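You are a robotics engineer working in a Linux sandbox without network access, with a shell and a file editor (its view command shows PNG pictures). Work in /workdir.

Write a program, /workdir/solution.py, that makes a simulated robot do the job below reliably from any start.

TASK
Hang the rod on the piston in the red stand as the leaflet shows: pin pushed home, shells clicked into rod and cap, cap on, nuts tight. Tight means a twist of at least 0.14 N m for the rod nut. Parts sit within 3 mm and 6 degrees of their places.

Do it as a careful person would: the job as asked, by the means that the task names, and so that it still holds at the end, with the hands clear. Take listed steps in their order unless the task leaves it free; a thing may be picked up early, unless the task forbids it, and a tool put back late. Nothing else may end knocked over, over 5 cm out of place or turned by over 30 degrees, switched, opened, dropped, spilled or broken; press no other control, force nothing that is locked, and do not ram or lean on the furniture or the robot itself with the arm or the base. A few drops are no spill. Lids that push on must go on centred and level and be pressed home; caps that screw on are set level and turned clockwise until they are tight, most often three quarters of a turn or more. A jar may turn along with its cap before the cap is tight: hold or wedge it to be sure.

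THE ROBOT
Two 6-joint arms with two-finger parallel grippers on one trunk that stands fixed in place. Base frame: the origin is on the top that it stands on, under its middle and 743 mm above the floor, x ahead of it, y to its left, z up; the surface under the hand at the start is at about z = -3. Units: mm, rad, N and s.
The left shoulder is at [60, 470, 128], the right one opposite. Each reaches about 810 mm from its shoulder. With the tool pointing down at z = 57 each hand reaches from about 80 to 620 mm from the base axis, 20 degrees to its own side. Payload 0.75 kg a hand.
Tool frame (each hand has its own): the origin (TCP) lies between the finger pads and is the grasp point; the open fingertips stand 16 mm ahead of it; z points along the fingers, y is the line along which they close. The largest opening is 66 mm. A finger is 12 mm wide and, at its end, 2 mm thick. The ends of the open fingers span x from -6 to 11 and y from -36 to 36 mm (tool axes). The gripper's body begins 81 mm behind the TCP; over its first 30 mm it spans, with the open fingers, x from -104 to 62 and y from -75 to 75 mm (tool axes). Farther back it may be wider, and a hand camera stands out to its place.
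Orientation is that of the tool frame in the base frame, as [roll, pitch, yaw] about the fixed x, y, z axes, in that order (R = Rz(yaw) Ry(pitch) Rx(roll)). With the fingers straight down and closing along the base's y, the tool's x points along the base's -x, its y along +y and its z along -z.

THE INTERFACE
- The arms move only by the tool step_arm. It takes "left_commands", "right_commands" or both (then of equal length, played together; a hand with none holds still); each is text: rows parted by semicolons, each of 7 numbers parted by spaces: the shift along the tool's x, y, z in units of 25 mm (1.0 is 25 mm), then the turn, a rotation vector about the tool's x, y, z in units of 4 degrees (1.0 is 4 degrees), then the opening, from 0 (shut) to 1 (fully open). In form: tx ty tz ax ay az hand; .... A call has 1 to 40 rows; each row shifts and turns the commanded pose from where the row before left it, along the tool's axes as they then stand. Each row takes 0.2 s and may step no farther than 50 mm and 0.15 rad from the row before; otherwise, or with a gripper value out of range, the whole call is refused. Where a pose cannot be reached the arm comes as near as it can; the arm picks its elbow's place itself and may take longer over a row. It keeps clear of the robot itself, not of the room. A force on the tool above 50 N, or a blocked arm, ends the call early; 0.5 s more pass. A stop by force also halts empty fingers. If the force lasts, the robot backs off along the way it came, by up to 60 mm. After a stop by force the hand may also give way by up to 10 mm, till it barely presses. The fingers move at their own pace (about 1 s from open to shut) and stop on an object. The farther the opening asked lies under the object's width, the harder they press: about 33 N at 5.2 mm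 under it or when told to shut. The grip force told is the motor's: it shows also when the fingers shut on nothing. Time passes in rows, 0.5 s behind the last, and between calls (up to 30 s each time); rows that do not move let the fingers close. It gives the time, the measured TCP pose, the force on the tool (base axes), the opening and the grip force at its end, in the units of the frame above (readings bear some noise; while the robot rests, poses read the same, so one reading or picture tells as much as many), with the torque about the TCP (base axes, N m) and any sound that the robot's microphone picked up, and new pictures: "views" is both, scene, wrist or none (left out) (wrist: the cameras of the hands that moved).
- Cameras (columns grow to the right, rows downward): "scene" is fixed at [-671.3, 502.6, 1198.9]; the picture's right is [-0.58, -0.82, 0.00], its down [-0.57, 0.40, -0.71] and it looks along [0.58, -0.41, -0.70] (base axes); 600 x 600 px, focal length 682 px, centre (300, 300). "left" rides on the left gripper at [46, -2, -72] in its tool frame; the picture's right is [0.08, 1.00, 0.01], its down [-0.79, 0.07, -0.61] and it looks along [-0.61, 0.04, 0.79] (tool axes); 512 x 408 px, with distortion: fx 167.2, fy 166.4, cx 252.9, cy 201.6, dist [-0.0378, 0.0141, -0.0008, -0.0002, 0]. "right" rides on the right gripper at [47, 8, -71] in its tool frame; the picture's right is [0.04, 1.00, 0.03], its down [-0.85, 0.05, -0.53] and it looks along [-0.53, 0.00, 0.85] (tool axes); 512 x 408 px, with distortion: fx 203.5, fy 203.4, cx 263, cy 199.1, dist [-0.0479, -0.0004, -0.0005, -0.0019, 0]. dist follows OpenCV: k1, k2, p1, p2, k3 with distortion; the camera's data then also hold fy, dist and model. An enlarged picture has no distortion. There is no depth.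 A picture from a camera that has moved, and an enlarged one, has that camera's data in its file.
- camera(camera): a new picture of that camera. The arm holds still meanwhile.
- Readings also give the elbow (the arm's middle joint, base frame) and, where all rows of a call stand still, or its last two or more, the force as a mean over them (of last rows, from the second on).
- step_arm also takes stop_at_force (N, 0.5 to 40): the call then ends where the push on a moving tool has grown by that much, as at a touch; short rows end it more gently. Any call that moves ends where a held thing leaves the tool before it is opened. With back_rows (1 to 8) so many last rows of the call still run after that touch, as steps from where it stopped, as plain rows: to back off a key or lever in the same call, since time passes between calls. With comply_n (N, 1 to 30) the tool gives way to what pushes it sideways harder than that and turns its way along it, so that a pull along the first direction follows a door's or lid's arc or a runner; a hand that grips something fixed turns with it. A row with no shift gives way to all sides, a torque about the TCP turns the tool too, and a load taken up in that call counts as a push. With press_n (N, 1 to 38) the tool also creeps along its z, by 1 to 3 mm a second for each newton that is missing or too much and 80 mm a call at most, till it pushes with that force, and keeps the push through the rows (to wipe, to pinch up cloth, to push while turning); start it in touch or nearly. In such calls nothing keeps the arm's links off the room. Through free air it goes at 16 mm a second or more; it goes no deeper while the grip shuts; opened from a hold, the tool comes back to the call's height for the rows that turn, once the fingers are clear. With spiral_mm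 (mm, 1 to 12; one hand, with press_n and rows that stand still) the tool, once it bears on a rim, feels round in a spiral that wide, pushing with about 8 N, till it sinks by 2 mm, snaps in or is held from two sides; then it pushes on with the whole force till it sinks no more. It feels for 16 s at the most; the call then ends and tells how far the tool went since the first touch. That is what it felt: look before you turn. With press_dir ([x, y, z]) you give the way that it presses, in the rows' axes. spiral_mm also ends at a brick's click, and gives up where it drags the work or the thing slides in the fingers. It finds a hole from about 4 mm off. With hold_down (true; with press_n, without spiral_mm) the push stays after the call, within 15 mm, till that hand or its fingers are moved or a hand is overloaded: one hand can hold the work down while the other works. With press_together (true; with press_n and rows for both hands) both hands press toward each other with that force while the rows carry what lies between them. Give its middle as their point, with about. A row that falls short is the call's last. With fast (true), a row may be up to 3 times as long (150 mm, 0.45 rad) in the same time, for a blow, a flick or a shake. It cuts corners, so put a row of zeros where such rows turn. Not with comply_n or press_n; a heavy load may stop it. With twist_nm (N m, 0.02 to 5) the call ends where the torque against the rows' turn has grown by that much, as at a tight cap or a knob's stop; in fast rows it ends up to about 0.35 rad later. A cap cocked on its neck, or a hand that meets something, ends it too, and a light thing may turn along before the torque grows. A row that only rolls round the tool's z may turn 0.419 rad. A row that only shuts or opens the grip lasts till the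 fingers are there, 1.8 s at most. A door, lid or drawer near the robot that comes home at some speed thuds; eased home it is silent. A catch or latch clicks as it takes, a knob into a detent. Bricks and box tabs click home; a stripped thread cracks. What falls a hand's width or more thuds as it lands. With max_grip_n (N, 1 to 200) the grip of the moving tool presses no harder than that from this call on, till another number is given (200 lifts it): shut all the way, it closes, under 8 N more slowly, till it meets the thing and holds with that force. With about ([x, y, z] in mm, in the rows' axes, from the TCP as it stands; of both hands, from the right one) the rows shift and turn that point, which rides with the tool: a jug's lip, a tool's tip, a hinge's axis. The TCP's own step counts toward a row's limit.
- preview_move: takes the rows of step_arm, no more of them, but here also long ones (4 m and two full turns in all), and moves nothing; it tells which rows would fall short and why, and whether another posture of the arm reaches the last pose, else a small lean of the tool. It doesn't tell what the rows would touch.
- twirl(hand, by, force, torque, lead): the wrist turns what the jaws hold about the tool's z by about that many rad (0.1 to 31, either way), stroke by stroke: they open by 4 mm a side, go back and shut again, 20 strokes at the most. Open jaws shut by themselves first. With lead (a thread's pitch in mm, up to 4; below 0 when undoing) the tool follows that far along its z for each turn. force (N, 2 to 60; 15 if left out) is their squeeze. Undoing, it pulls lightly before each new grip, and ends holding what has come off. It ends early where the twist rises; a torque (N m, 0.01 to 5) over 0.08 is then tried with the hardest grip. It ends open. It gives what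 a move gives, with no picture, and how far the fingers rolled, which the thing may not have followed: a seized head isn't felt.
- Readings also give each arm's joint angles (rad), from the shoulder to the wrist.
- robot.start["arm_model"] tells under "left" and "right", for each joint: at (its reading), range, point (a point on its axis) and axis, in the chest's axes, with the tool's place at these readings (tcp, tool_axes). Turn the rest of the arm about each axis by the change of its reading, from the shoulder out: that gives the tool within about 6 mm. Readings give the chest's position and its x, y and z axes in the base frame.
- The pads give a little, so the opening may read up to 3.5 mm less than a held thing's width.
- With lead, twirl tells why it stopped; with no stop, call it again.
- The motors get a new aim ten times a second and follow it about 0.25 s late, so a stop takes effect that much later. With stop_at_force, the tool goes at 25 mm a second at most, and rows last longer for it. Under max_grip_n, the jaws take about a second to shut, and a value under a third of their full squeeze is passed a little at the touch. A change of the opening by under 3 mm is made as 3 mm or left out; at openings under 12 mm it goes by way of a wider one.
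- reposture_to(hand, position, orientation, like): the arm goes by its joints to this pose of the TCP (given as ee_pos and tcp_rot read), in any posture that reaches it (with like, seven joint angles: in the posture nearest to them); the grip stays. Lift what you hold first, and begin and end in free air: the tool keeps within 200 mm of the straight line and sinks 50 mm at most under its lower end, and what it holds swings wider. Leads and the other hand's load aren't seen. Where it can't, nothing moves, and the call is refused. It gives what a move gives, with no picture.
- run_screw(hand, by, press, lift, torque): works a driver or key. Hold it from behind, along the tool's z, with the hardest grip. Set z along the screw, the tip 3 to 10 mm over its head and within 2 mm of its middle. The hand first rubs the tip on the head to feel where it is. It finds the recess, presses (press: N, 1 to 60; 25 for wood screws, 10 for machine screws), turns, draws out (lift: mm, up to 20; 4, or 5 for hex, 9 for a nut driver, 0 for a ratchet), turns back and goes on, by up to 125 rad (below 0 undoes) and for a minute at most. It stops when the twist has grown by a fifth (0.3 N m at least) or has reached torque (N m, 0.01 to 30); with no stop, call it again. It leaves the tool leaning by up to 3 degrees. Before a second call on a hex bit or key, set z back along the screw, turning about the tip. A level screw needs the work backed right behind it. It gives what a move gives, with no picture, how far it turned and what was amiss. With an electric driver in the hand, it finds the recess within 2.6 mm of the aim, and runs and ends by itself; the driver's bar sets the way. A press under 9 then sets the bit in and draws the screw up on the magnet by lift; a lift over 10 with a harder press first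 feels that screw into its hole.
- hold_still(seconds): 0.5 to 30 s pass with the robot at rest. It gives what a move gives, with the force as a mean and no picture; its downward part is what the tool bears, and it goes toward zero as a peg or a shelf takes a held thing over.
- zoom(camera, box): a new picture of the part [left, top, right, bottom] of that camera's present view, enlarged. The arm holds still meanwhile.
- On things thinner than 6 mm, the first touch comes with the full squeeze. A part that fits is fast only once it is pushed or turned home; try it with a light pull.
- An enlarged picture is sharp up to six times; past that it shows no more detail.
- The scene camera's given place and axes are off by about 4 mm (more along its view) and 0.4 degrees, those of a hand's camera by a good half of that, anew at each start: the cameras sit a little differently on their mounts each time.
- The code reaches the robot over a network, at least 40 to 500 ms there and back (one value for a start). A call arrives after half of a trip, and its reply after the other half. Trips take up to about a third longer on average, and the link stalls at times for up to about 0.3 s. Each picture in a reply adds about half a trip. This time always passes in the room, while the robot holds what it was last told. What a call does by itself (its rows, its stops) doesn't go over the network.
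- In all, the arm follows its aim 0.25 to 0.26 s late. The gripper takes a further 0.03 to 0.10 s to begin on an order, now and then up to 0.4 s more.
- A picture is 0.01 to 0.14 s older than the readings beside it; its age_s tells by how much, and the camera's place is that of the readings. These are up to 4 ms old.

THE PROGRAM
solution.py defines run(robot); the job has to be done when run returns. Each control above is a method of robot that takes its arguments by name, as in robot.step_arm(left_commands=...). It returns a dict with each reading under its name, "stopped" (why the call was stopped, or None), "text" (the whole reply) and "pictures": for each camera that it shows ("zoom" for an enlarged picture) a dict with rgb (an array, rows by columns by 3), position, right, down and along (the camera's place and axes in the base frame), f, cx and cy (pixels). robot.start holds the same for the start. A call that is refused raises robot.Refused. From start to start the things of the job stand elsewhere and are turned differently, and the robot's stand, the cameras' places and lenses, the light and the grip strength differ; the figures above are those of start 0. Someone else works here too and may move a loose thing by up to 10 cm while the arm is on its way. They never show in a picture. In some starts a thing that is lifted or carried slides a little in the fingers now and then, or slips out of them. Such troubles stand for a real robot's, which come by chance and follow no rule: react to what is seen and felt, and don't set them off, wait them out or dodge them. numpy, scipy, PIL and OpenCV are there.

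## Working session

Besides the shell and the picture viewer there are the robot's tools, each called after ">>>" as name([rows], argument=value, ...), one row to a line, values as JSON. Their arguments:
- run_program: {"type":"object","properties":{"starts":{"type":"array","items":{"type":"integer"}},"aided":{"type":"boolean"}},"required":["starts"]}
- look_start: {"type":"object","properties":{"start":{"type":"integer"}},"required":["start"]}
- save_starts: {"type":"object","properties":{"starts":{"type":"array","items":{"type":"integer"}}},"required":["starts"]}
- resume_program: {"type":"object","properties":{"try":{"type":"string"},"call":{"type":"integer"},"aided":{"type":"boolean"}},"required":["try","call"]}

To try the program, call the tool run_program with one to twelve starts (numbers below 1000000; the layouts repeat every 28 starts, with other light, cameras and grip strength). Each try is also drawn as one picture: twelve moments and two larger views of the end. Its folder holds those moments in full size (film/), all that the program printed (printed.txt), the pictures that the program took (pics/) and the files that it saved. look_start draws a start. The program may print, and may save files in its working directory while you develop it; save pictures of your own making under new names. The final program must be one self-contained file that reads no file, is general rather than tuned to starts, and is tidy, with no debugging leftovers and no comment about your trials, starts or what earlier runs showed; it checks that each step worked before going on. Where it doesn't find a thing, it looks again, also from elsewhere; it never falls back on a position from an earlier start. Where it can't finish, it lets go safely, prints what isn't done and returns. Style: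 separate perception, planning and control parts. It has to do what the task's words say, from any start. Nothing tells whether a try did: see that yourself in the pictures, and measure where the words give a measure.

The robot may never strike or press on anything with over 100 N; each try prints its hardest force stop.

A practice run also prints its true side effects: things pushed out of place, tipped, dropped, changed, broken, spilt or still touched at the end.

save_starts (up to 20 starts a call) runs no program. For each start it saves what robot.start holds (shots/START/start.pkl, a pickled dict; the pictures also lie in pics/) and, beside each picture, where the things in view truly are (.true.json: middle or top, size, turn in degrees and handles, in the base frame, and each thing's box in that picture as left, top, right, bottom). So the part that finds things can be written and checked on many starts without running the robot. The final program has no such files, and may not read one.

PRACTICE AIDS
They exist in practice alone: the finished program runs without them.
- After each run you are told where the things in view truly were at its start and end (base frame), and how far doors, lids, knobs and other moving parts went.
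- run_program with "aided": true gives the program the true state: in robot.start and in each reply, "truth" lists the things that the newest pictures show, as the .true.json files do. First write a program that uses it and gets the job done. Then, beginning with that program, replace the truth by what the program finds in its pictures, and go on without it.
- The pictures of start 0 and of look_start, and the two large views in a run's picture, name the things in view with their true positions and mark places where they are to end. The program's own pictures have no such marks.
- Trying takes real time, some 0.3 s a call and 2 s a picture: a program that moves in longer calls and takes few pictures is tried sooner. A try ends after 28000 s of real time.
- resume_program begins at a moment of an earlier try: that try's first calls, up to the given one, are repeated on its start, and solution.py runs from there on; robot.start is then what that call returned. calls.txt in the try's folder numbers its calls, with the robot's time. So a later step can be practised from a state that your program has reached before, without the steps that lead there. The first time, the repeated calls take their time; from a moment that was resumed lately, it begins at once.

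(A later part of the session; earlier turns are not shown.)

```bash
cd /workdir; cat src/30_arm.py src/31_hand.py src/32_cell.py
```

```text
# ======================================================================================
# CONTROL
# ======================================================================================

class Link:
    """The line to the robot, with its latest readings."""

    def __init__(self, robot):
        self.robot = robot
        self.readings = robot.start
        self.clicks = 0

    def call(self, name, **arguments):
        try:
            reply = getattr(self.robot, name)(**arguments)
        except self.robot.Refused as refusal:
            raise Failed(f'the robot refused {name}: {refusal}') from refusal
        self.readings = {**self.readings, **reply}
        self.clicks += any(sound in str(reply.get('heard')) for sound in ('click', 'snap'))
        return reply


class Servo:
    """Drives one arm's soft joints, making up for their sag and friction."""

    STIFFNESS = np.array([84, 250, 250, 52, 90, 20.])  # N m per rad
    JITTER = np.array([1, 1.5, 2.5, 2, 2.5, 2]) * 1e-3

    def __init__(self, link, hand):
        self.link, self.hand = link, hand
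        self.kin = Kinematics(hand, link.readings)
        self.load = (0., np.zeros(3))  # weight in N, and where it acts in the tool's frame
        self.opening = 1.
        self.command = self.q - self.sag(self.q)
        self.trust = 0.
        self.effort = 0.  # N with which the arm is pushing
        self.shunned = []  # postures in which something went wrong

    @property
    def q(self):
        return self.kin.read(self.link.readings)

    @property
    def force(self):
        return norm(self.link.readings[self.hand + '_wrist_force'])

    @property
    def width(self):
        return self.link.readings[self.hand + '_width']

    def give(self, q, force, point, torque=(0, 0, 0)):
        """How far the joints yield to a force at a point of the tool."""
        return self.kin.jacobian(q, point).T @ np.r_[np.asarray(force) / 1000, torque] / self.STIFFNESS

    def sag(self, q):
        weight, point = self.load
        return self.kin.gravity(q) * [0, 0.0023, 0.0023, 0, 0, 0] + self.give(q, -weight * EZ, point)

    def friction(self, q):
        """How far each joint trails its aim."""
        return (np.array([4.5, 2.5, 3, 3, 3, 3]) + np.abs(self.kin.gravity(q)) * [0, 1.25, 1.25, 0, 0, 0]) * 1e-3

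    def commands(self, path):
        """The commands under which the joints pass through these readings."""
        moves = np.diff([self.q, *path], axis=0)
        return [q - self.sag(q) + np.sign(move) * (self.friction(q) - self.JITTER * np.exp(-abs(move) / self.JITTER))
                for q, move in zip(path, moves)]

    def rows(self, commands):
        """The commands as (row, command) pairs, with long steps split up."""
        rows, last, before = [], self.command, self.kin.fk(self.command)
        for command in commands:
            length, angle = gap(before, self.kin.fk(command))
            for q in np.linspace(last, command, int(max(length / 45, angle / 0.14)) + 2)[1:]:
                step = untwist(inv(before) @ self.kin.fk(q)) / np.repeat([25, 4 * DEG], 3)
                rows.append((' '.join(f'{v:.5f}' for v in (*step, self.opening)), q))
                last, before = q, self.kin.fk(q)
        return rows

    def send(self, commands, rest=1, **options):
        """Plays commands, then rests for some rows."""
        rows = self.rows(list(commands) + [commands[-1] if len(commands) else self.command] * rest)
        for i in range(0, len(rows), 40):
            text = '; '.join(row for row, _ in rows[i:i + 40])
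            self.link.call('step_arm', **{self.hand + '_commands': text}, **options)
            self.command = rows[i:i + 40][-1][1]
            self.check()

    def check(self):
        """Fails if the last move ended early."""
        reply = self.link.readings
        if reply['stopped'] or 'out of reach' in reply['text']:
            self.resume()
            raise Failed(f"the {self.hand} arm stopped: {reply['stopped'] or 'out of reach'}")

    def resume(self):
        """Goes on from where the arm is, after a move that the robot ended by itself."""
        self.command, self.trust = self.q - self.sag(self.q), 0.

    def follow(self, path, rest=1):
        """Moves through free air, and learns from where the arm ends up what it was really told."""
        self.send(self.commands(path), rest)
        self.command = self.command + (self.q - path[-1]) * (1 - self.trust)
        self.trust, self.effort = 0.5, 0.

    def traverse(self, path):
        """Follows a long path; past a straight wrist the arm has to be sent by its joints."""
        for index, (straight, rows) in enumerate(itertools.groupby(path, key=lambda q: abs(q[4]) < 0.15)):
            rows = list(rows)
            if index and not straight:
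                command = rows[0] - self.sag(rows[0])
                T = self.kin.fk(command)
                self.link.call('reposture_to', hand=self.hand, position=T[:3, 3].tolist(),
                               orientation=Rotation.from_matrix(T[:3, :3]).as_euler('xyz').tolist(),
                               like=np.insert(command * self.kin.sign, 2, 0).tolist())
                self.command, self.trust = command, 0.
                self.check()
            if not straight:
                self.follow(rows)
class Arm(Servo):
    """An arm that moves its tool to true poses, and what it holds."""

    def __init__(self, link, hand):
        super().__init__(link, hand)
        self.lens = View(link.readings['pictures'][hand])
        self.cal = Calibration(self.kin, inv(self.kin.fk(self.q)) @ self.lens.told)
        self.home = np.array([0, -0.35, 1.45, 0, 1.85, 0])
        self.held, self.grasp, self.hold = None, None, None  # hold: the held part's pose in the tool's frame
        self.trail = []  # the poses through which the held part can be drawn back

    def pose(self):
        return self.cal.tool(self.q)

    def camera(self):
        return self.pose() @ self.cal.seat()

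    def line(self, T, step):
        """Joint readings along the straight way to a pose, in steps of so many mm."""
        start, bend = self.pose(), np.sign(self.q[4] + self.cal.error(self.q)[4])
        length, angle = gap(start, T)
        count = int(max(length, angle * 150) / step) + 1
        path = [self.cal.reading(between(start, T, (i + 1) / count), bend, 0.01) for i in range(count)]
        if any(q is None for q in path) or np.abs(np.diff([self.q, *path], axis=0)).max() > 0.6:
            raise Failed(f'the {self.hand} arm cannot move straight there')
        return path

    def slide(self, T, step=8):
        self.follow(self.line(T, step))

    def settle(self, T, point=TIP, loose=EZ, tolerance=0.35, tries=9):
        """Nudges the arm until a point of the tool is where pose T has it; the loose direction matters less."""
        for attempt in range(tries):
            now = self.pose()
            error, angle = apply(T, point) - apply(now, point), gap(now, T)[1]
            if max(norm(error - 0.6 * loose * (error @ loose)) / tolerance, angle / 0.01) < 1 + attempt / 8:
                return
            move = np.zeros(6) if angle < 0.008 else self.line(T, 1000)[-1] - self.q
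            move[3:] *= abs(move[3:]) > 0.003
            J = self.kin.jacobian(self.q + self.cal.error(self.q), point)[:3]
            move[:3] = np.linalg.solve(J[:, :3], error - J[:, 3:] @ move[3:])
            move[:3] *= abs(move[:3]) * norm(J[:, :3].T) > tolerance / 2
            self.follow([self.q + move], rest=0)

    def push(self, T, direction, force, point=TIP, guided=False, done=lambda: False):
        """Feeds the tool along a direction toward pose T, as long as this force brings it on.

        It steers for its line, unless it is guided by what it pushes. Returns how many mm are
        still missing. The arm is left pressing.
        """
        def error():
            return apply(T, point) - apply(self.pose(), point)

        stalls, steer = 0, np.zeros(3)
        for _ in range(70):
            missing = error() @ direction
            if missing < 0.4 or stalls == 2 or done():
                break
            advance = min(missing, 2. if self.effort else 3.)
            aim = shift((advance - missing) * direction) @ T
            if guided and self.effort:
                aim = between(aim, shift(advance * direction) @ self.pose(), 0.4)
            else:
                steer = np.clip(0.9 * steer + 0.35 * (error() - missing * direction), -2, 2)
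            lead = self.give(self.q, direction, point)
            softness = direction @ self.kin.jacobian(self.q, point)[:3] @ lead
            commands = self.commands(self.line(shift(steer) @ aim, 2.1))
            self.send([command + self.effort * lead for command in commands], rest=int(self.effort > 0))
            gained = missing - error() @ direction
            if gained > advance + 1.5:
                self.effort = max(self.effort - (gained - advance) / softness / 2, 0)
            elif gained < 0.4 * advance:
                stalls += self.effort >= force and gained < 0.3
                self.effort = min(self.effort + min(0.4 * self.effort + 1.5, max(missing, 5) / softness), force)
        return error() @ direction

    def relax(self):
        """Stops pressing."""
        self.effort = 0.
        self.send(np.linspace(self.command, self.q - self.sag(self.q), 4)[1:])

    def set_fingers(self, width):
        opening = float(np.clip(width / MAX_WIDTH, 0, 1))
        if opening != self.opening:
            self.opening = opening
            self.send([], rest=3)

    def carry(self, part, T=None):
        """Notes that the fingers hold a part that has pose T, or nothing."""
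        self.held, self.hold = part, part and inv(self.pose()) @ T
        self.load = (part.weight, apply(self.hold, part.balance)) if part else (0., np.zeros(3))

    def feels(self, grasp):
        """Whether the shut fingers stand as far apart as a grasp needs."""
        return max(grasp.width - 3.5, 0.3 * grasp.width) < self.width < grasp.width + 0.6

    def hover(self, T, nose, direction):
        """Moves the held part to pose T, most exactly at its nose and across a direction."""
        self.trail = self.trail or [self.pose()]
        if gap(self.pose() @ self.hold, T)[0] > 2:
            self.slide(T @ inv(self.hold), 5)
        self.settle(T @ inv(self.hold), apply(self.hold, nose), direction)

    def feed(self, T, nose, direction, force, guided=False):
        """Pushes the held part toward pose T. Returns how many mm are missing."""
        self.trail.append(self.pose())
        return self.push(T @ inv(self.hold), direction, force, apply(self.hold, nose), guided)
class Cell:
    """The robot and what it knows of its workplace: it looks, and it moves clear of things."""

    # Poses from which the hands' cameras survey the bench: bearing toward the other arm, distance from
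    # the shoulder, and the tool's lean outward, lean to the side and roll.
    SURVEY = ((15, 270, 0, 0, 0), (45, 330, 0, -15, 0), (72, 400, 8, 0, 0), (55, 400, 12, 20, 90),
              (35, 400, 18, -20, -90), (60, 330, 25, 0, 130), (65, 220, -8, 10, -45), (80, 190, -10, 0, 20))
    SAFE_HEIGHT = 335

    def __init__(self, robot):
        self.link = Link(robot)
        self.arms = [Arm(self.link, hand) for hand in HANDS]
        self.scene = View(robot.start['pictures']['scene'])
        self.bench, self.kit = Bench(), Kit()
        self.foot = np.eye(4)  # the pose of the mast's foot

    def other(self, arm):
        return self.arms[arm is self.arms[0]]

    def holder(self, part):
        return next((arm for arm in self.arms if arm.held is part), None)

    @contextlib.contextmanager
    def supposing(self, part, T):
        """Takes a part to lie at pose T, and the hands to be empty, while a plan is made."""
        before = part.T, part.base, [arm.held for arm in self.arms]
        part.T, part.base, (self.arms[0].held, self.arms[1].held) = T, None, (None, None)
        try:
            yield
        finally:
            part.T, part.base, (self.arms[0].held, self.arms[1].held) = before

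    def things(self):
        """All that is known to stand on the bench or to be in a hand."""
        for arm in self.arms:
            if arm.held:
                arm.held.T = arm.pose() @ arm.hold
        for part in self.kit.loose:
            if part.base:
                part.T = None if part.base.T is None else part.base.T @ part.seat
        return [p for p in (self.kit.leaflet, *self.kit.fixed, *self.kit.loose) if p.T is not None]

    def blocks(self, apart):
        """Blocks for the robot's body and for all things, apart from some and from what sits on those."""
        things = [p for p in self.things() if p not in apart and not (p.base and p.base in apart)]
        return robot_blocks(self.foot, [arm.kin.shoulder for arm in self.arms]) + sum(map(part_blocks, things), [])

    def room(self, places, part):
        """How far the bench is free round the spots under some places, for a part to lie there."""
        free = cv2.distanceTransform(grow(grow(self.bench.bare, 12), -12).astype(np.uint8), cv2.DIST_L2, 5)
        column, row = (places[:, :2] - self.bench.CORNER).astype(int).T
        balls = np.array([(x, y, self.bench.z + 10, 0) for x, y, _ in places])
        return np.minimum(free[row, column], block_distances(np.array(self.blocks([part])), balls).min(1))

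    def space(self, arm, touching=None, alone=False, without=None):
        """The arm's surroundings; alone takes the other arm to be at home.

        Given things that they are touching, the fingers may come up to these and to the bench.
        """
        other = self.other(arm)
        top = [block(np.eye(4), (-900, -1500, -100), (1500, 1500, self.bench.z))]
        hard = self.blocks([arm.held, without, *(touching or [])]) + (top if touching is None else [])
        balls = Space(other, [], [], None).gripping(other.width).body(other.home if alone else other.q)
        load = apply(arm.hold, arm.held.outline) if arm.held else ()
        return Space(arm, hard, sum(map(part_blocks, touching or []), top), np.vstack(balls)).gripping(arm.width, load)

    def travel(self, arm, q):
        """Takes an arm to some joint readings; an empty arm that is in the way goes home first."""
        other, space, route = self.other(arm), self.space(arm), None
        if norm(q - arm.q) < 0.01:
            return
        if not other.held and norm(other.q - other.home) > 0.1 and q is not arm.home:
            if ball_clearance(np.vstack(space.body(q)), space.balls) > 70:
                with contextlib.suppress(Failed):
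                    route = space.route(arm.q, q)
            if route is None:
                self.travel(other, other.home)
        arm.trail = []
        arm.traverse(eased(route or self.space(arm).route(arm.q, q)))

    def blockers(self, looker, *posture):
        """The bodies that may stand in a camera's way, as (shape, pose); posture is the looker's joints and width."""
        bodies = [(p.shape, p.T) for p in self.things()] + [(MAST, self.foot @ MAST_POSE), (MAST_FOOT, self.foot)]
        for arm in self.arms:
            q, width = posture if posture and arm is looker else (arm.q, arm.width)
            T, points = arm.cal.chain(q)
            bodies += [(FINGERS[side], T @ shift(side * width / 2 * EY)) for side in (-1, 1)]
            bodies += [(LINK, frame(points[i + 1] - points[i], rot(2, q[0])[:, 1], points[i])) for i in (1, 2)]
            if arm is not looker:
                bodies += [(PALM, T), (HAND_CAMERA, arm.camera())]
        return bodies

    def aimed(self, arm, T=None):
        """The whole view of a hand's camera, or of the scene camera, without a new picture."""
        view = copy.copy(arm.lens if arm else self.scene)
        view.T = T if T is not None else arm.camera() if arm else self.scene.T
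        return view

    def picture(self, arm, points=None):
        """A new view from a hand's camera, or from the scene camera, enlarged round some points."""
        camera, whole = arm.hand if arm else 'scene', self.aimed(arm)
        if points is None:
            view = View(self.link.call('camera', camera=camera)['pictures'][camera], whole.T)
        else:
            view = View(self.link.call('zoom', camera=camera, box=whole.box(points))['pictures']['zoom'], whole.T)
        view.blockers = self.blockers(arm)
        return view

    def sees(self, arm, point):
        """Whether a point lies near enough in front of a hand's camera."""
        view = self.aimed(arm)
        return view.holds(view.project(point)) and norm(view.T[:3, 3] - point) < 420

    def pictures(self, points, first=None):
        """Enlarged views of some points from all cameras that face them, beginning with one hand's."""
        middle = points.mean(0)
        arms = [arm for arm in sorted(self.arms, key=lambda arm: arm is not first) if arm is first or self.sees(arm, middle)]
        return [self.picture(arm, points + 8 * unit(points - middle)) for arm in (*arms, None)]

    def take_bearings(self, arm):
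        """Improves an arm's calibration by what its camera sees of the bench."""
        view = self.picture(arm)
        information = self.bench.locate(view, 12)
        if information is not None:
            arm.cal.learn(arm.cal.camera_misfit(arm.q, view.T, information))

    def rise(self, arm):
        """Lifts a hand straight up to where nothing on the bench can be in its way."""
        T = arm.pose()
        for lean in np.arange(0, 60, 10) * DEG:
            heading = rot(2, arm.q[0])
            up = pose(heading @ rot(1, -lean) @ heading.T @ T[:3, :3], [*T[:2, 3], max(T[2, 3], self.SAFE_HEIGHT)])
            if arm.cal.reading(up) is not None:
                return arm.follow(eased([arm.q, arm.cal.reading(up)]))
        raise Failed(f'the {arm.hand} arm cannot rise')

    def find_fingertips(self, arm):
        """Learns how the camera sits on the hand from where it sees the fingers."""
        sights = []
        for width in (25, 45, MAX_WIDTH):
            arm.set_fingers(width)
            view = self.picture(arm, apply(arm.pose(), corners((-15, -width / 2 - 14, 0), (15, width / 2 + 14, 20))))
            view.T, view.blockers = arm.cal.seat(), []
            sights.append((Shape(*[finger_solid(side, arm.width) for side in (-1, 1)]), [view]))
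        tip = TIP
        for doubt in (2.5, 0.7):
            fits = [Fit(*sight, shift(tip - TIP), [doubt] * 3 + [0.004] * 3, 0.05, TIP) for sight in sights]
            tip = np.median([apply(fit.T, TIP) for fit in fits], axis=0)
        if np.median([fit.score for fit in fits]) > 0.2:
            arm.cal.learn(arm.cal.fingertip_misfit(apply(inv(arm.cal.seat()), tip)))

    def survey_poses(self, arm):
        inward = -np.sign(arm.kin.shoulder[1])
        for bearing, distance, lean, side, roll in self.SURVEY:
            heading = rot(2, inward * bearing * DEG)
            R = heading @ rot(1, np.pi - lean * DEG) @ rot(0, inward * side * DEG) @ rot(2, inward * roll * DEG)
            q = arm.kin.ik(pose(R, [*(arm.kin.shoulder + distance * heading[:, 0])[:2], self.SAFE_HEIGHT + 10]))
            if arm.kin.within_limits(q):
                yield q

    def survey(self, arm):
        """Shows the bench to a hand's camera from several poses. Returns (joints, view, information) for each."""
        sightings = []
        for i, q in enumerate(self.survey_poses(arm)):
            arm.follow(eased([arm.q, q]))
            if i == 1:
                self.find_fingertips(arm)
            view = self.picture(arm)
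            information = self.bench.locate(view, 110)
            if information is not None and np.all(np.less(gap(view.T, view.told), (100, 0.25))):
                sightings.append((arm.q, view, information))
                self.bench.views.append(view)
        arm.follow(eased([arm.q, arm.home]))
        if len(sightings) < 3:
            raise Failed(f'the {arm.hand} camera does not find itself on the bench')
        return sightings

    def calibrate(self):
        """Maps the bench and learns the arms' errors on it."""
        for arm in self.arms:
            self.rise(arm)
            arm.follow(eased([arm.q, arm.home + [0.5 * np.sign(arm.kin.shoulder[1]), 0, 0, 0, 0, 0]]))
        self.bench.z = -5.
        for x, y in itertools.product((90, 370), (-370, -70, 230)):
            self.bench.views.append(self.picture(None, corners((x - 140, y - 150, 0), (x + 140, y + 150, 0))))
        tiles = len(self.bench.views)
        self.bench.redraw()
        sightings = {arm.cal: self.survey(arm) for arm in self.arms}
        for _ in range(2):
            self.bench.adjust(tiles)
        tie_bench_to_arms(self.bench, sightings)
        self.bench.redraw()
        self.scene.T = self.bench.views[0].T
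        self.find_mast()

    def find_mast(self):
        for doubt in (6, 2):
            self.foot = Fit(MAST_FOOT, self.bench.views, self.foot, [doubt, doubt, doubt / 2, 0.001, 0.001, 0.005], 0.5).T

    def viewpoints(self, arm, point, distance, elevation, space):
        """Reachable (cost, joints) from which a hand's camera faces a point, best across the scene camera's view."""
        random = np.random.default_rng(int(self.link.readings['t']))
        aim = inv(arm.cal.seat() @ frame(arm.cal.seat()[2, :3] - 0.17 * arm.cal.seat()[0, :3], EY))
        across = unit(np.cross(EZ, self.scene.T[:3, 3] - point))
        options = []
        for _ in range(900):
            higher, further = random.normal(0, 0.25), random.uniform(1, 1.8)
            direction = rot(2, random.uniform(-np.pi, np.pi)) @ rot(1, -elevation - higher)[:, 0]
            T = frame(-direction, random.standard_normal(3), point + direction * distance * further) @ aim
            options.append((2 * abs(higher) + 1.5 * further - 1.5 * abs(direction @ across) + space.least_strain(T), T))
        for cost, T in sorted(options, key=lambda option: option[0])[:120]:
            q = space.rate([T])[1]
            if q is not None and space.clearance(q) > 22:
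                yield cost + 0.05 * np.abs(q - arm.q).sum() + (q[4] * arm.q[4] < 0), q

    def face(self, arm, parts, point, distance=150, elevation=0.6, avoid=()):
        """Brings a hand's camera to where it sees some parts well, and tells whether it could.

        It keeps out of the way of the other hand, which is going to take the poses to avoid.
        """
        other, space = self.other(arm), self.space(arm).gripping(MAX_WIDTH)
        for q in (other.cal.reading(T, np.sign(other.q[4])) for T in avoid):
            space.balls = space.balls if q is None else np.vstack([space.balls, *self.space(other).body(q)])
        options = []
        for cost, q in itertools.islice(self.viewpoints(arm, point, distance, elevation, space), 12):
            view = self.aimed(arm, arm.cal.tool(q) @ arm.cal.seat())
            view.blockers = self.blockers(arm, q, MAX_WIDTH)
            for part in parts:
                seen = apply(part.T, part.shape.seen(view, part.T, 2000)[0])
                cost -= 3 / len(parts) * np.log(1 + np.sum(norm(seen - point) < distance / 3))
            options.append((cost, q))
        if options:
            self.travel(arm, min(options, key=lambda option: option[0])[1])
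            arm.set_fingers(MAX_WIDTH)
            self.take_bearings(arm)
        return bool(options)
```

```bash
cd /workdir; cat src/13_parts.py src/14_search.py; cat dev/e11.py dev/s.sh dev/build.sh
```

```text
# Measures of a kit of size 1. Each part's x runs along the pin; z points from the piston to the nuts.
BORE_HEIGHT, BOSS_FACE = 41.9, 30.9
ROD_LENGTH, STUD_OFFSET, STUD_TOP = 124.5, 30.35, 157.6
PIN_HALF, PIN_RADIUS = 29.9, 9.45
SHELL_RADIUS, LUG_HEIGHT, CAP_HEIGHT = 22.8, 23.6, 30.7
NUT_HEIGHT, PITCH = 12.1, 1.25
PLATE_HEIGHT, PIN_REST_HEIGHT = 12., 21.5


def both_sides(solids):
    return [solid for side in (-1, 1) for solid in solids(side)]


def stand_solids():
    """The stand with the piston, from the bench up."""
    jaw = [(49.8, 91.7), (49.8, 109.5), (16.7, 109.5), (13.7, 106.5), (13.7, 97.6)]
    return [Prism(2, (1.4, 10.55), oblong(-54.7, 54.7, -74.6, 74.6)),
            Prism(2, (11.3, 22.8), arc(46.3), arc(38.9))] + both_sides(lambda s: [
                Prism(0, (11.7 * s, BOSS_FACE * s), mirrored([(20.85, 27.2), (20.85, 51.7), (11.05, 58.35)]),
                      arc(10.75, centre=(0, BORE_HEIGHT))),
                Prism(2, (27.2, 65.7), arc(37.9, 37.5 * s, 142.5 * s) + arc(33.7, 142.5 * s, 37.5 * s)),
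                Prism(0, (-12, 12), [(s * y, z) for y, z in jaw]),
                Prism(2, (11.3, 109.5), oblong(-11.8, 11.8, 49.9 * s, 61.65 * s)),
                *[Prism(2, (13.4, 17.7), hexagon(5.05, (x, 63.7 * s))) for x in (-43.8, 43.8)]])


def circlip_solids():
    """The opening in the circlip, in the stand's frame. The pin goes in along +x and stops there."""
    return [Prism(0, (BOSS_FACE + 1.2, BOSS_FACE + 1.35), arc(7.55, centre=(0, BORE_HEIGHT)))]


def rod_solids():
    """The rod, from the middle of its small end."""
    big_end = [(13.7, 90.8), (22.8, 96.3), (37.9, 108.5), (37.9, ROD_LENGTH)] + arc(22.85, 0, -90, (0, ROD_LENGTH))
    return [Prism(0, (-11.05, 11.05), arc(13.05), arc(10.6)),
            Prism(0, (-10.4, 10.4), mirrored(big_end)),
            Prism(0, (-3, 3), mirrored([(7.05, 11), (10.7, 90.8)]))] + both_sides(lambda s: [
                Prism(0, (-8.95, 8.95), [(7.05 * s, 11), (10 * s, 9), (13.7 * s, 90.8), (10.7 * s, 90.8)]),
                Prism(2, (ROD_LENGTH, 142.5), arc(3.8, centre=(0, STUD_OFFSET * s))),
                Prism(2, (142.5, 156.6), arc(3.8, centre=(0, STUD_OFFSET * s)))])


def pin_solids(height=0.):
    outside, chamfer, inside = (arc(radius, centre=(0, height)) for radius in (PIN_RADIUS, 8.47, 5.3))
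    return [Prism(0, (-28.95, 28.95), outside), Prism(0, (-PIN_HALF, PIN_HALF), chamfer, inside)]


def shell_solids():
    """A shell, from the middle of its circle, open toward +z."""
    return [Prism(0, (-9.5, 9.5), arc(SHELL_RADIUS, 0, -180) + arc(20.7, -180, 0))]


def cap_solids():
    """The cap, placed like a shell."""
    ring = mirrored([(11.1, -CAP_HEIGHT), (22.9, -20.5)] + arc(22.85, 0, -90))
    return [Prism(0, (-10.45, 10.45), ring)] + both_sides(lambda s: [
        Prism(2, (-LUG_HEIGHT, 0), mirrored([(10.35, 22.9 * s), (10.35, 35 * s), (6.9, 37.75 * s)]),
              arc(4.2, centre=(0, STUD_OFFSET * s)))])


def nut_solids():
    """A nut, from the underside of its flange. The fingers find it narrowest along x."""
    return [Prism(2, (0, 1.5), arc(7.55), arc(4.1)), Prism(2, (1.5, NUT_HEIGHT), arc(6.9)[::4], arc(4.1))]


def box_solid(low, high):
    return Hull(corners(low, high))


def leaflet_solids():
    """The leaning sheet and its foot, from the middle of their common edge; the reader looks along +x."""
    return [Hull([(x + d, y, z) for x, z in ((0, 0), (147, 260)) for d in (0, 2) for y in (-206, 206)]),
            box_solid((0, -206, 0), (189, 206, 1))]


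def tray_solids():
    return [box_solid((-19.9, -48.2, 0), (19.9, 48.2, 2.7))] + both_sides(lambda s: [
        box_solid((-11.6, 24.2 * s, 2.7), (11.6, 38 * s, 13.1)), box_solid((-11.6, 38.8 * s, 2.7), (11.6, 45.6 * s, 18.8))])


def cradle_solids():
    return [box_solid((-12, -80, 0), (12, 80, 2.7))] + both_sides(lambda s: [
        Prism(0, (-6, 6), np.add(mirrored([(24.7, 2.7), (24.7, 27), (21.7, 27), (0, 5.1)]), (42.4 * s, 0)))])


def pin_rest_solids():
    return [box_solid((-35, -18, 0), (35, 18, 2.7))] + both_sides(lambda s: [
        Prism(0, (18 * s, 26 * s), mirrored([(11, 2.7), (11, 16.2), (8, 16.2), (0, 8.2)]))])


def finger_solid(side, width=0., margin=0.):
    """The front of a finger in the tool's frame."""
    outline = [(-1.6 - margin, 15.35 + margin, -0.15, 1.5), (8.5 + margin, 15.35 + margin, -0.15, 1.5),
               (17 + margin, -28, 4.45, 21), (-17.9 - margin, -28, 4.45, 21)]
    return Hull([(x, side * (width / 2 + y), z) for x, z, inner, outer in outline
                 for y in (inner - margin / 2, outer + margin)])


TIP = np.array([3.45, 0, 15.35])
FINGERS = {side: Shape(finger_solid(side, margin=0.8),
                       Hull([(x, side * y, z) for x, z in ((-19, -28), (19, -28), (29, -44), (29, -75), (-28, -75),
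                                                           (-28, -50)) for y in (4.5, 27)])) for side in (-1, 1)}
PALM = Shape(box_solid((-20, -77, -102), (20, 77, -73)), box_solid((-116, -23, -140), (13, 23, -94)),
             box_solid((-35, -35, -220), (35, 35, -133)))
HAND_CAMERA = Shape(box_solid((-10, -10, -20), (10, 30, -1)))
LINK = Shape(box_solid((-32, -32, -30), (32, 32, 330)))
ARM_BASE = Shape(box_solid((-200, -100, -20), (100, 100, 60)))
MAST = Shape(Prism(2, (0, 500), arc(18)))
MAST_POSE = frame([-156, 0, 470], EY, [0, 0, 100])
MAST_FOOT = Shape(Prism(2, (0, 1), arc(55.3)), Prism(2, (1, 45), arc(50)), box_solid((-34, -34, 45), (34, 34, 64.5)),
                  Prism(2, (64.5, 85), arc(32)), box_solid((-22, -22, 91), (22, 22, 101.5)))


class Part:
    """A thing on the bench and where it was last known to be."""

    def __init__(self, name, solids, weight=0., balance=(0, 0, 0), twins=(), rests=()):
        self.name, self.solids = name, solids
        self.twins = [np.eye(4), *twins]  # turns after which it looks the same
        self.rests = list(rests) or [np.eye(4)]  # the ways in which it can lie, the most usual first
        self.unit_load = weight, np.array(balance, float)
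        self.T, self.base, self.seat = None, None, None
        self.lost = True  # it has to be looked for before it can be used
        self.resize(1.)

    def resize(self, size):
        self.size, self.shape = size, Shape(*self.solids, size=size)
        self.weight, self.balance = self.unit_load[0] * size ** 3, self.unit_load[1] * size
        self.extent, points = norm(self.shape.high - self.shape.low), self.shape.edges[:, 0]
        self.outline = points[np.unique(np.round(points / 9), axis=0, return_index=True)[1]]

    def corners(self):
        return apply(self.T, self.shape.corners)

    def middle(self):
        return apply(self.T, self.shape.middle)

    def lying(self, rest, height=0.):
        """Its pose when it lies in one of its ways, with its middle over the origin."""
        x, y, _ = apply(rest, self.shape.middle)
        return shift([-x, -y, height - apply(rest, self.shape.corners)[:, 2].min()]) @ rest

    def ways(self, count=None):
        """Its poses in the most usual ways to lie, on the bench and on a plate or a rest."""
        return [self.lying(rest, height) for rest in self.rests[:count] for height in (0, PLATE_HEIGHT * self.size)]

    def offset(self, T):
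        """Its shift and turn from pose T, in the axes of that pose."""
        return min((untwist(inv(T) @ self.T @ twin) for twin in self.twins), key=lambda x: norm(x[3:]))

    def found(self, T, base=None):
        """Notes its pose, and the part with which it moves from now on, if any."""
        self.T, self.lost, self.base, self.seat = T, False, base, base and inv(base.T) @ T


def lying_spread(T, length, angle):
    """The doubt in a pose, along its own axes, for a thing that can only have slid over the bench."""
    upright = np.abs(T[2, :3]) > 0.7
    return np.r_[np.where(upright, 0.5, length), np.where(upright, angle, 0.02)]


def merit(part, fit):
    """A fit's score. An empty seat has the edges of a shell, so a shell's lining has to show its copper, too."""
    if part.name != 'shell' or fit.T[2, 2] < 0.5:
        return fit.score
    lining = apply(fit.T, part.size * np.array([(x, *point) for x in (-6, 0, 6) for point in arc(20.7, -165, -15)]))
    colours = [view.rgb[row, column].astype(float) for view in fit.views
               for column, row in view.project(lining).round().astype(int) if view.holds(np.array([column, row]))]
    return fit.score if sum(red > 1.5 * blue for red, _, blue in colours) >= 5 else fit.score / 2


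def measure(part, views, T, spread, slack, pivot=None):
    """Fits a part near pose T, or farther off if that suits it clearly better. A part that does not show is lost."""
    fit = Fit(part.shape, views, T, spread, slack, pivot)
    for factor in (2, 4):
        if fit.score < SURE:
            wider = Fit(part.shape, views, T, factor * np.array(spread), slack, pivot)
            wider = Fit(part.shape, views, wider.T, spread, slack, pivot)
            fit = wider if wider.score > fit.score + 0.03 else fit
    if merit(part, fit) < CLEAR:
        part.lost = True
        raise Failed(f'the {part.name} is not where it should be')
    return fit


class Kit:
    """The parts of the job. They all come in one size."""

    def __init__(self):
        half_turn = [turn(2, np.pi)]
        upright, flat, overturned = (turn(1, angle * DEG) for angle in (0, 90, 180))
        self.size = 1.
        self.leaflet = Part('leaflet', leaflet_solids())
        self.tray = Part('tray', tray_solids(), twins=half_turn)
        self.cradle = Part('cradle', cradle_solids(), twins=half_turn)
        self.pin_rest = Part('pin rest', pin_rest_solids(), twins=half_turn)
        self.stand = Part('stand', stand_solids(), twins=half_turn)
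        self.rod = Part('rod', rod_solids(), 3.5, (0, 0, 78), half_turn, [flat])
        self.pin = Part('pin', pin_solids(), 0.9, rests=[upright, flat],
                        twins=[turn(2, i * np.pi) @ turn(0, i // 2 * 15 * DEG) for i in range(1, 48)])
        self.cap = Part('cap', cap_solids(), 1.6, (0, 0, -17), half_turn, [upright, flat, overturned])
        self.shells = [Part('shell', shell_solids(), 0.2, (0, 0, -14), half_turn, [upright, flat, overturned])
                       for _ in range(2)]
        self.nuts = [Part('nut', nut_solids(), 0.1, (0, 0, 6), [turn(2, i * np.pi / 3) for i in range(1, 6)],
                          [upright, flat, overturned]) for _ in range(2)]
        self.fixed = [self.stand, self.tray, self.cradle, self.pin_rest]
        self.loose = [self.rod, self.pin, self.cap, *self.shells, *self.nuts]

    def resize(self, size):
        self.size = size
        for part in self.fixed + self.loose:
            part.resize(size)

    def bore(self):
        return self.stand.T @ shift(EZ * BORE_HEIGHT * self.size)

    def big_end(self):
        """The big end's middle in the rod's frame."""
        return shift(EZ * ROD_LENGTH * self.size)

    def stud(self, side, height=STUD_TOP):
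        """A place on a stud in the rod's frame."""
        return shift(np.array([0, side * STUD_OFFSET, height]) * self.size)
class Search:
    """Combs the bench for a part, by the level edges on which several views agree."""

    CELL, LAYER, SECTORS = 2, 3, 12  # mm a cell, mm between heights, directions of edges

    def __init__(self, bench, views):
        self.bench, self.views, self.layers = bench, views, {}
        self.size = tuple(n // self.CELL for n in bench.SIZE)
        self.fields = [self.field(view) for view in views]

    def cells(self, points):
        return (np.asarray(points)[..., :2] - self.bench.CORNER + 0.5) / self.CELL - 0.5

    def points(self, cells):
        return self.bench.points((np.asarray(cells) + 0.5) * self.CELL - 0.5)

    def field(self, view):
        """A view from above: its edges as doubled-angle vectors times its weight, and that weight."""
        image = blur(self.bench.flatten(view, np.sqrt(view.rgb + np.float32(10))), 0.7)
        gx, gy = cv2.Sobel(image, -1, 1, 0), cv2.Sobel(image, -1, 0, 1)
        field = cv2.resize(np.dstack([(gx * gx - gy * gy).sum(2), 2 * (gx * gy).sum(2)]), self.size)
        weight = cv2.erode(cv2.resize(self.bench.sharpness(view), self.size), np.ones((3, 3)))
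        coarse = cv2.resize(weight, None, fx=0.2, fy=0.2) > 0
        coarse[coarse] = ~view.hidden(self.points(np.argwhere(coarse)[:, ::-1] * 5 + 2) + 10 * EZ)
        weight *= cv2.resize(coarse.astype(np.float32), self.size)
        usual = np.percentile(norm(field[weight > 0]), 80) if weight.any() else 1
        return np.dstack([field * (weight / (norm(field) + np.float32(usual)))[..., None], weight])

    def layer(self, index):
        """For each direction, how surely there is an edge in each cell at one height."""
        if index not in self.layers:
            total = 0
            for view, field in zip(self.views, self.fields):
                share = index * self.LAYER / (view.T[2, 3] - self.bench.z)
                shrink = np.column_stack([np.eye(2) * (1 - share), self.cells(view.T[:3, 3]) * share])
                total = total + cv2.warpAffine(field, shrink, self.size)
            mean = total[..., :2] / (total[..., 2:] + np.float32(0.1))
            turns = np.arange(self.SECTORS, dtype=np.float32) * np.float32(2 * np.pi / self.SECTORS)
            maps = [np.maximum(mean[..., 0] * np.cos(a) + mean[..., 1] * np.sin(a) - 0.3 * norm(mean), 0) for a in turns]
            self.layers[index] = [cv2.convertScaleAbs(m + cv2.dilate(m, None), alpha=180) for m in maps]
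        return self.layers[index]

    def stencil(self, shape, T):
        """Level edge points, with their directions, that show from above when a body has pose T."""
        shown = []
        for x, y in hexagon(200):
            eye = apply(inv(T), (x, y, 500))
            edges = shape.facing(eye)
            shown.append(edges[~shape.blocks(edges[:, 0], eye), :2])
        edges = np.concatenate(shown)
        points, tangents = apply(T, edges[:, 0]), edges[:, 1] @ T[:3, :3].T
        level = np.flatnonzero((np.abs(tangents[:, 2]) < 0.8) & (points[:, 2] < 66))
        chosen = np.random.default_rng(0).choice(level, 120)
        return points[chosen], np.arctan2(tangents[chosen, 1], tangents[chosen, 0])

    def sweep(self, part, rest, window):
        """For each cell of a window, the best merit of a part lying there, and the turn that gives it."""
        points, headings = self.stencil(part.shape, rest)
        radius = norm(points[:, :2]).max()
        repeats = sum((rest @ twin @ inv(rest))[2, 2] > 0.99 for twin in part.twins)
        low, high = window
        best, turns = np.zeros((2, *(high - low)[::-1]), np.float32)
        for angle in np.linspace(0, 2 * np.pi / repeats, int(1.5 * radius / repeats) + 1, endpoint=False):
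            offsets = np.round(points @ rot(2, angle).T / [self.CELL, self.CELL, self.LAYER]).astype(int)
            sectors = np.round((headings + angle + np.pi / 2) / np.pi * self.SECTORS).astype(int) % self.SECTORS
            merit = np.zeros(best.shape, np.uint16)
            for offset, sector in zip(offsets, sectors):
                (x0, y0), (x1, y1) = np.maximum(low + offset[:2], 0), np.minimum(high + offset[:2], self.size)
                x, y = low + offset[:2]
                merit[y0 - y:y1 - y, x0 - x:x1 - x] += self.layer(offset[2])[sector][y0:y1, x0:x1]
            turns[merit > best] = angle
            best = np.maximum(best, merit)
        return best / 255 / len(points), turns

    def taken(self, bodies, height):
        """The cells in which some bodies, given as (shape, pose), reach through a height."""
        mask = np.zeros(self.size[::-1], np.uint8)
        for shape, T in bodies:
            for low, high in shape.boxes:
                points = apply(T, corners(low - 2, high + 2))
                if points[:, 2].min() < self.bench.z + height < points[:, 2].max():
                    cv2.fillConvexPoly(mask, cv2.convexHull(np.round(self.cells(points)).astype(np.int32)), 1)
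        return mask > 0

    def guesses(self, part, rests, bodies, near, reach, count):
        """The likeliest (merit, pose) of a part within reach of a place."""
        window = np.clip(self.cells(np.add(near[:2], [[-reach], [reach]])), [[0, 0], [9, 9]],
                         np.subtract(self.size, [[9], [0]])).astype(int)
        (x0, y0), (x1, y1) = window
        found, covered = [], 0
        if part.extent > 400:
            covered = cv2.resize(grow(grow(self.bench.bare, -25), 50).astype(np.uint8), self.size)
        for rest in rests:
            merit, turns = self.sweep(part, rest, window)
            merit[(self.taken(bodies, apply(rest, part.shape.middle)[2]) | (covered > 0))[y0:y1, x0:x1]] = 0
            for _ in range(count):
                _, peak, _, cell = cv2.minMaxLoc(merit)
                found.append((peak, pose(rot(2, turns[cell[::-1]]), self.points(window[0] + cell)) @ rest))
                cv2.circle(merit, cell, int(4 + part.extent / 12), 0, -1)
        return sorted(found, key=lambda guess: -guess[0])[:count]

    def best_views(self, part, T, count):
        """The views that show most of a part at pose T."""
        column, row = np.clip(self.cells(apply(T, part.outline)), 0, np.subtract(self.size, 1)).astype(int).T
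        weights = np.array([field[row, column, 2].mean() for field in self.fields])
        return [self.views[i] for i in np.argsort(-weights)[:count] if weights[i] > 0]

    def candidates(self, part, rests, bodies, near=(0, 0), reach=2000, count=8, growth=1e-5):
        """Fits of a part that lies in one of some ways beside other bodies, the likeliest first.

        growth is the doubt in its size.
        """
        rated = []
        for merit, T in self.guesses(part, rests, bodies, near, reach, count):
            spread = np.r_[np.maximum(lying_spread(T, 2.5, 0.06), np.repeat([1, 0], 3)), growth]
            fit = Fit(part.shape, self.best_views(part, T, 5 + int(part.extent / 100)), T, spread, 0.5)
            rated.append((merit + fit.score, fit))
        return [fit for _, fit in sorted(rated, key=lambda pair: -pair[0])]
from dbg import *
def hooks():
    lib.print=lambda *a:None
    wrap_(Job,'align',lambda j,r,n,a,b,*x,**k:log('align',a.held.name,'in',b.name,tw(inv(b.T)@a.pose()@a.hold),'w',a.width))
    wrap_(Job,'inspect',lambda j,r,n,p,b,*x,**k:log('inspect',p.name,'in',b.name,tw(p.seat)))
    wrap_(Handler,'close_on',lambda h,r,n,a,p,T,g:log('grip',p.name,a.hand,'dw',float(a.width-g.width)))
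    wrap_(Handler,'relocate',lambda h,r,n,p,plan:log('RELOCATED',p.name,p.middle()))
    wrap_(Scout,'make_sure',lambda h,r,n,p,*a:n and log('REFOUND',p.name,p.middle(),p.T[2,:3]))
    wrap_(NutRunner,'look',lambda s,r,n,a,p:log('nutlook h',float(s.height(p)),'yaw',float(np.arctan2(p.seat[1,0],p.seat[0,0])/DEG%60),'rod',s.kit.rod.offset(s.kit.bore())[3:]*57.3))
    Q=[]
    wrap_(NutRunner,'turn',lambda s,r,n,a,p,*x,**k:Q.append('%d/%.1f'%(100*r,a.width) if len(p)==1 else '%d'%(100*r)))
    wrap_(NutRunner,'stroke',lambda s,r,n,*a:(log('stroke peak',float(r),*Q),Q.clear()))
    f=Job.recover
    def recover(j,*a,**k): err();rel();return f(j,*a,**k)
    Job.recover=recover
    for cls,name in ((Search,'candidates'),(Scout,'size_up'),(Cell,'calibrate')):
        def quiet(*a,_f=getattr(cls,name),**k):
            S['quiet']+=1
            try: return _f(*a,**k)
            finally: S['quiet']-=1
        setattr(cls,name,quiet)
def run(robot):
    robot=begin(robot);hooks();done=0
    if robot.start['t']>0:
        o,name=resume(robot);done=int(name);j=Job.__new__(Job);j.clicks=0;j.cell=o.cell;j.kit=o.kit;j.hands=Handler(j.cell);j.planner,j.scout,j.runner=j.hands.planner,j.hands.scout,NutRunner(j.hands)
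    else: j=Job(robot);S['cell']=j.cell
    try:
        if robot.start['t']==0: j.cell.calibrate();j.cell.truth=S.get('all');save(j,'0')
        for i,(name,f) in list(enumerate(j.steps(),1))[done:globals().get('LAST')]:
            j.attempt(f);j.cell.bench.views=[];rel();log('DONE',name);save(j,str(i))
    except Failed: j.recover(True);log('GAVE UP')
    except Exception: err();log('CRASH')
    j.withdraw();log('END')
#!/bin/bash
# s.sh RUN : one line per start + troubles
for d in /workdir/runs/$1*; do echo "== $(basename $d) $(grep DONE $d/out.txt | tail -1) $(tail -1 $d/out.txt | cut -c1-40)"; grep -E "ERROR|RELOC|REFOUND" $d/out.txt | sed -E "s/ERROR Failed\(//; s/ < attempt.*//; s/require:[0-9]+ < //; s/ c[0-9]+\]/]/; s/:[0-9]+//g" | cut -c1-${3:-150} | head -${2:-5}; done
#!/bin/bash
# usage: build.sh [experiment.py]  -> dev/lib.py (all of src) and solution.py (lib + optional experiment)
cd /workdir; python3 - "$@" <<'P'
import glob,sys
t='\n\n\n'.join(open(f).read().strip('\n') for f in sorted(glob.glob('src/*.py')))+'\n'
open('dev/lib.py','w').write(t)
if len(sys.argv)>1: t='import sys;sys.path.insert(0,"/workdir/dev")\nfrom lib import *\n'+''.join(open(f).read() for f in sys.argv[1:])
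open('solution.py','w').write(t)
P
```

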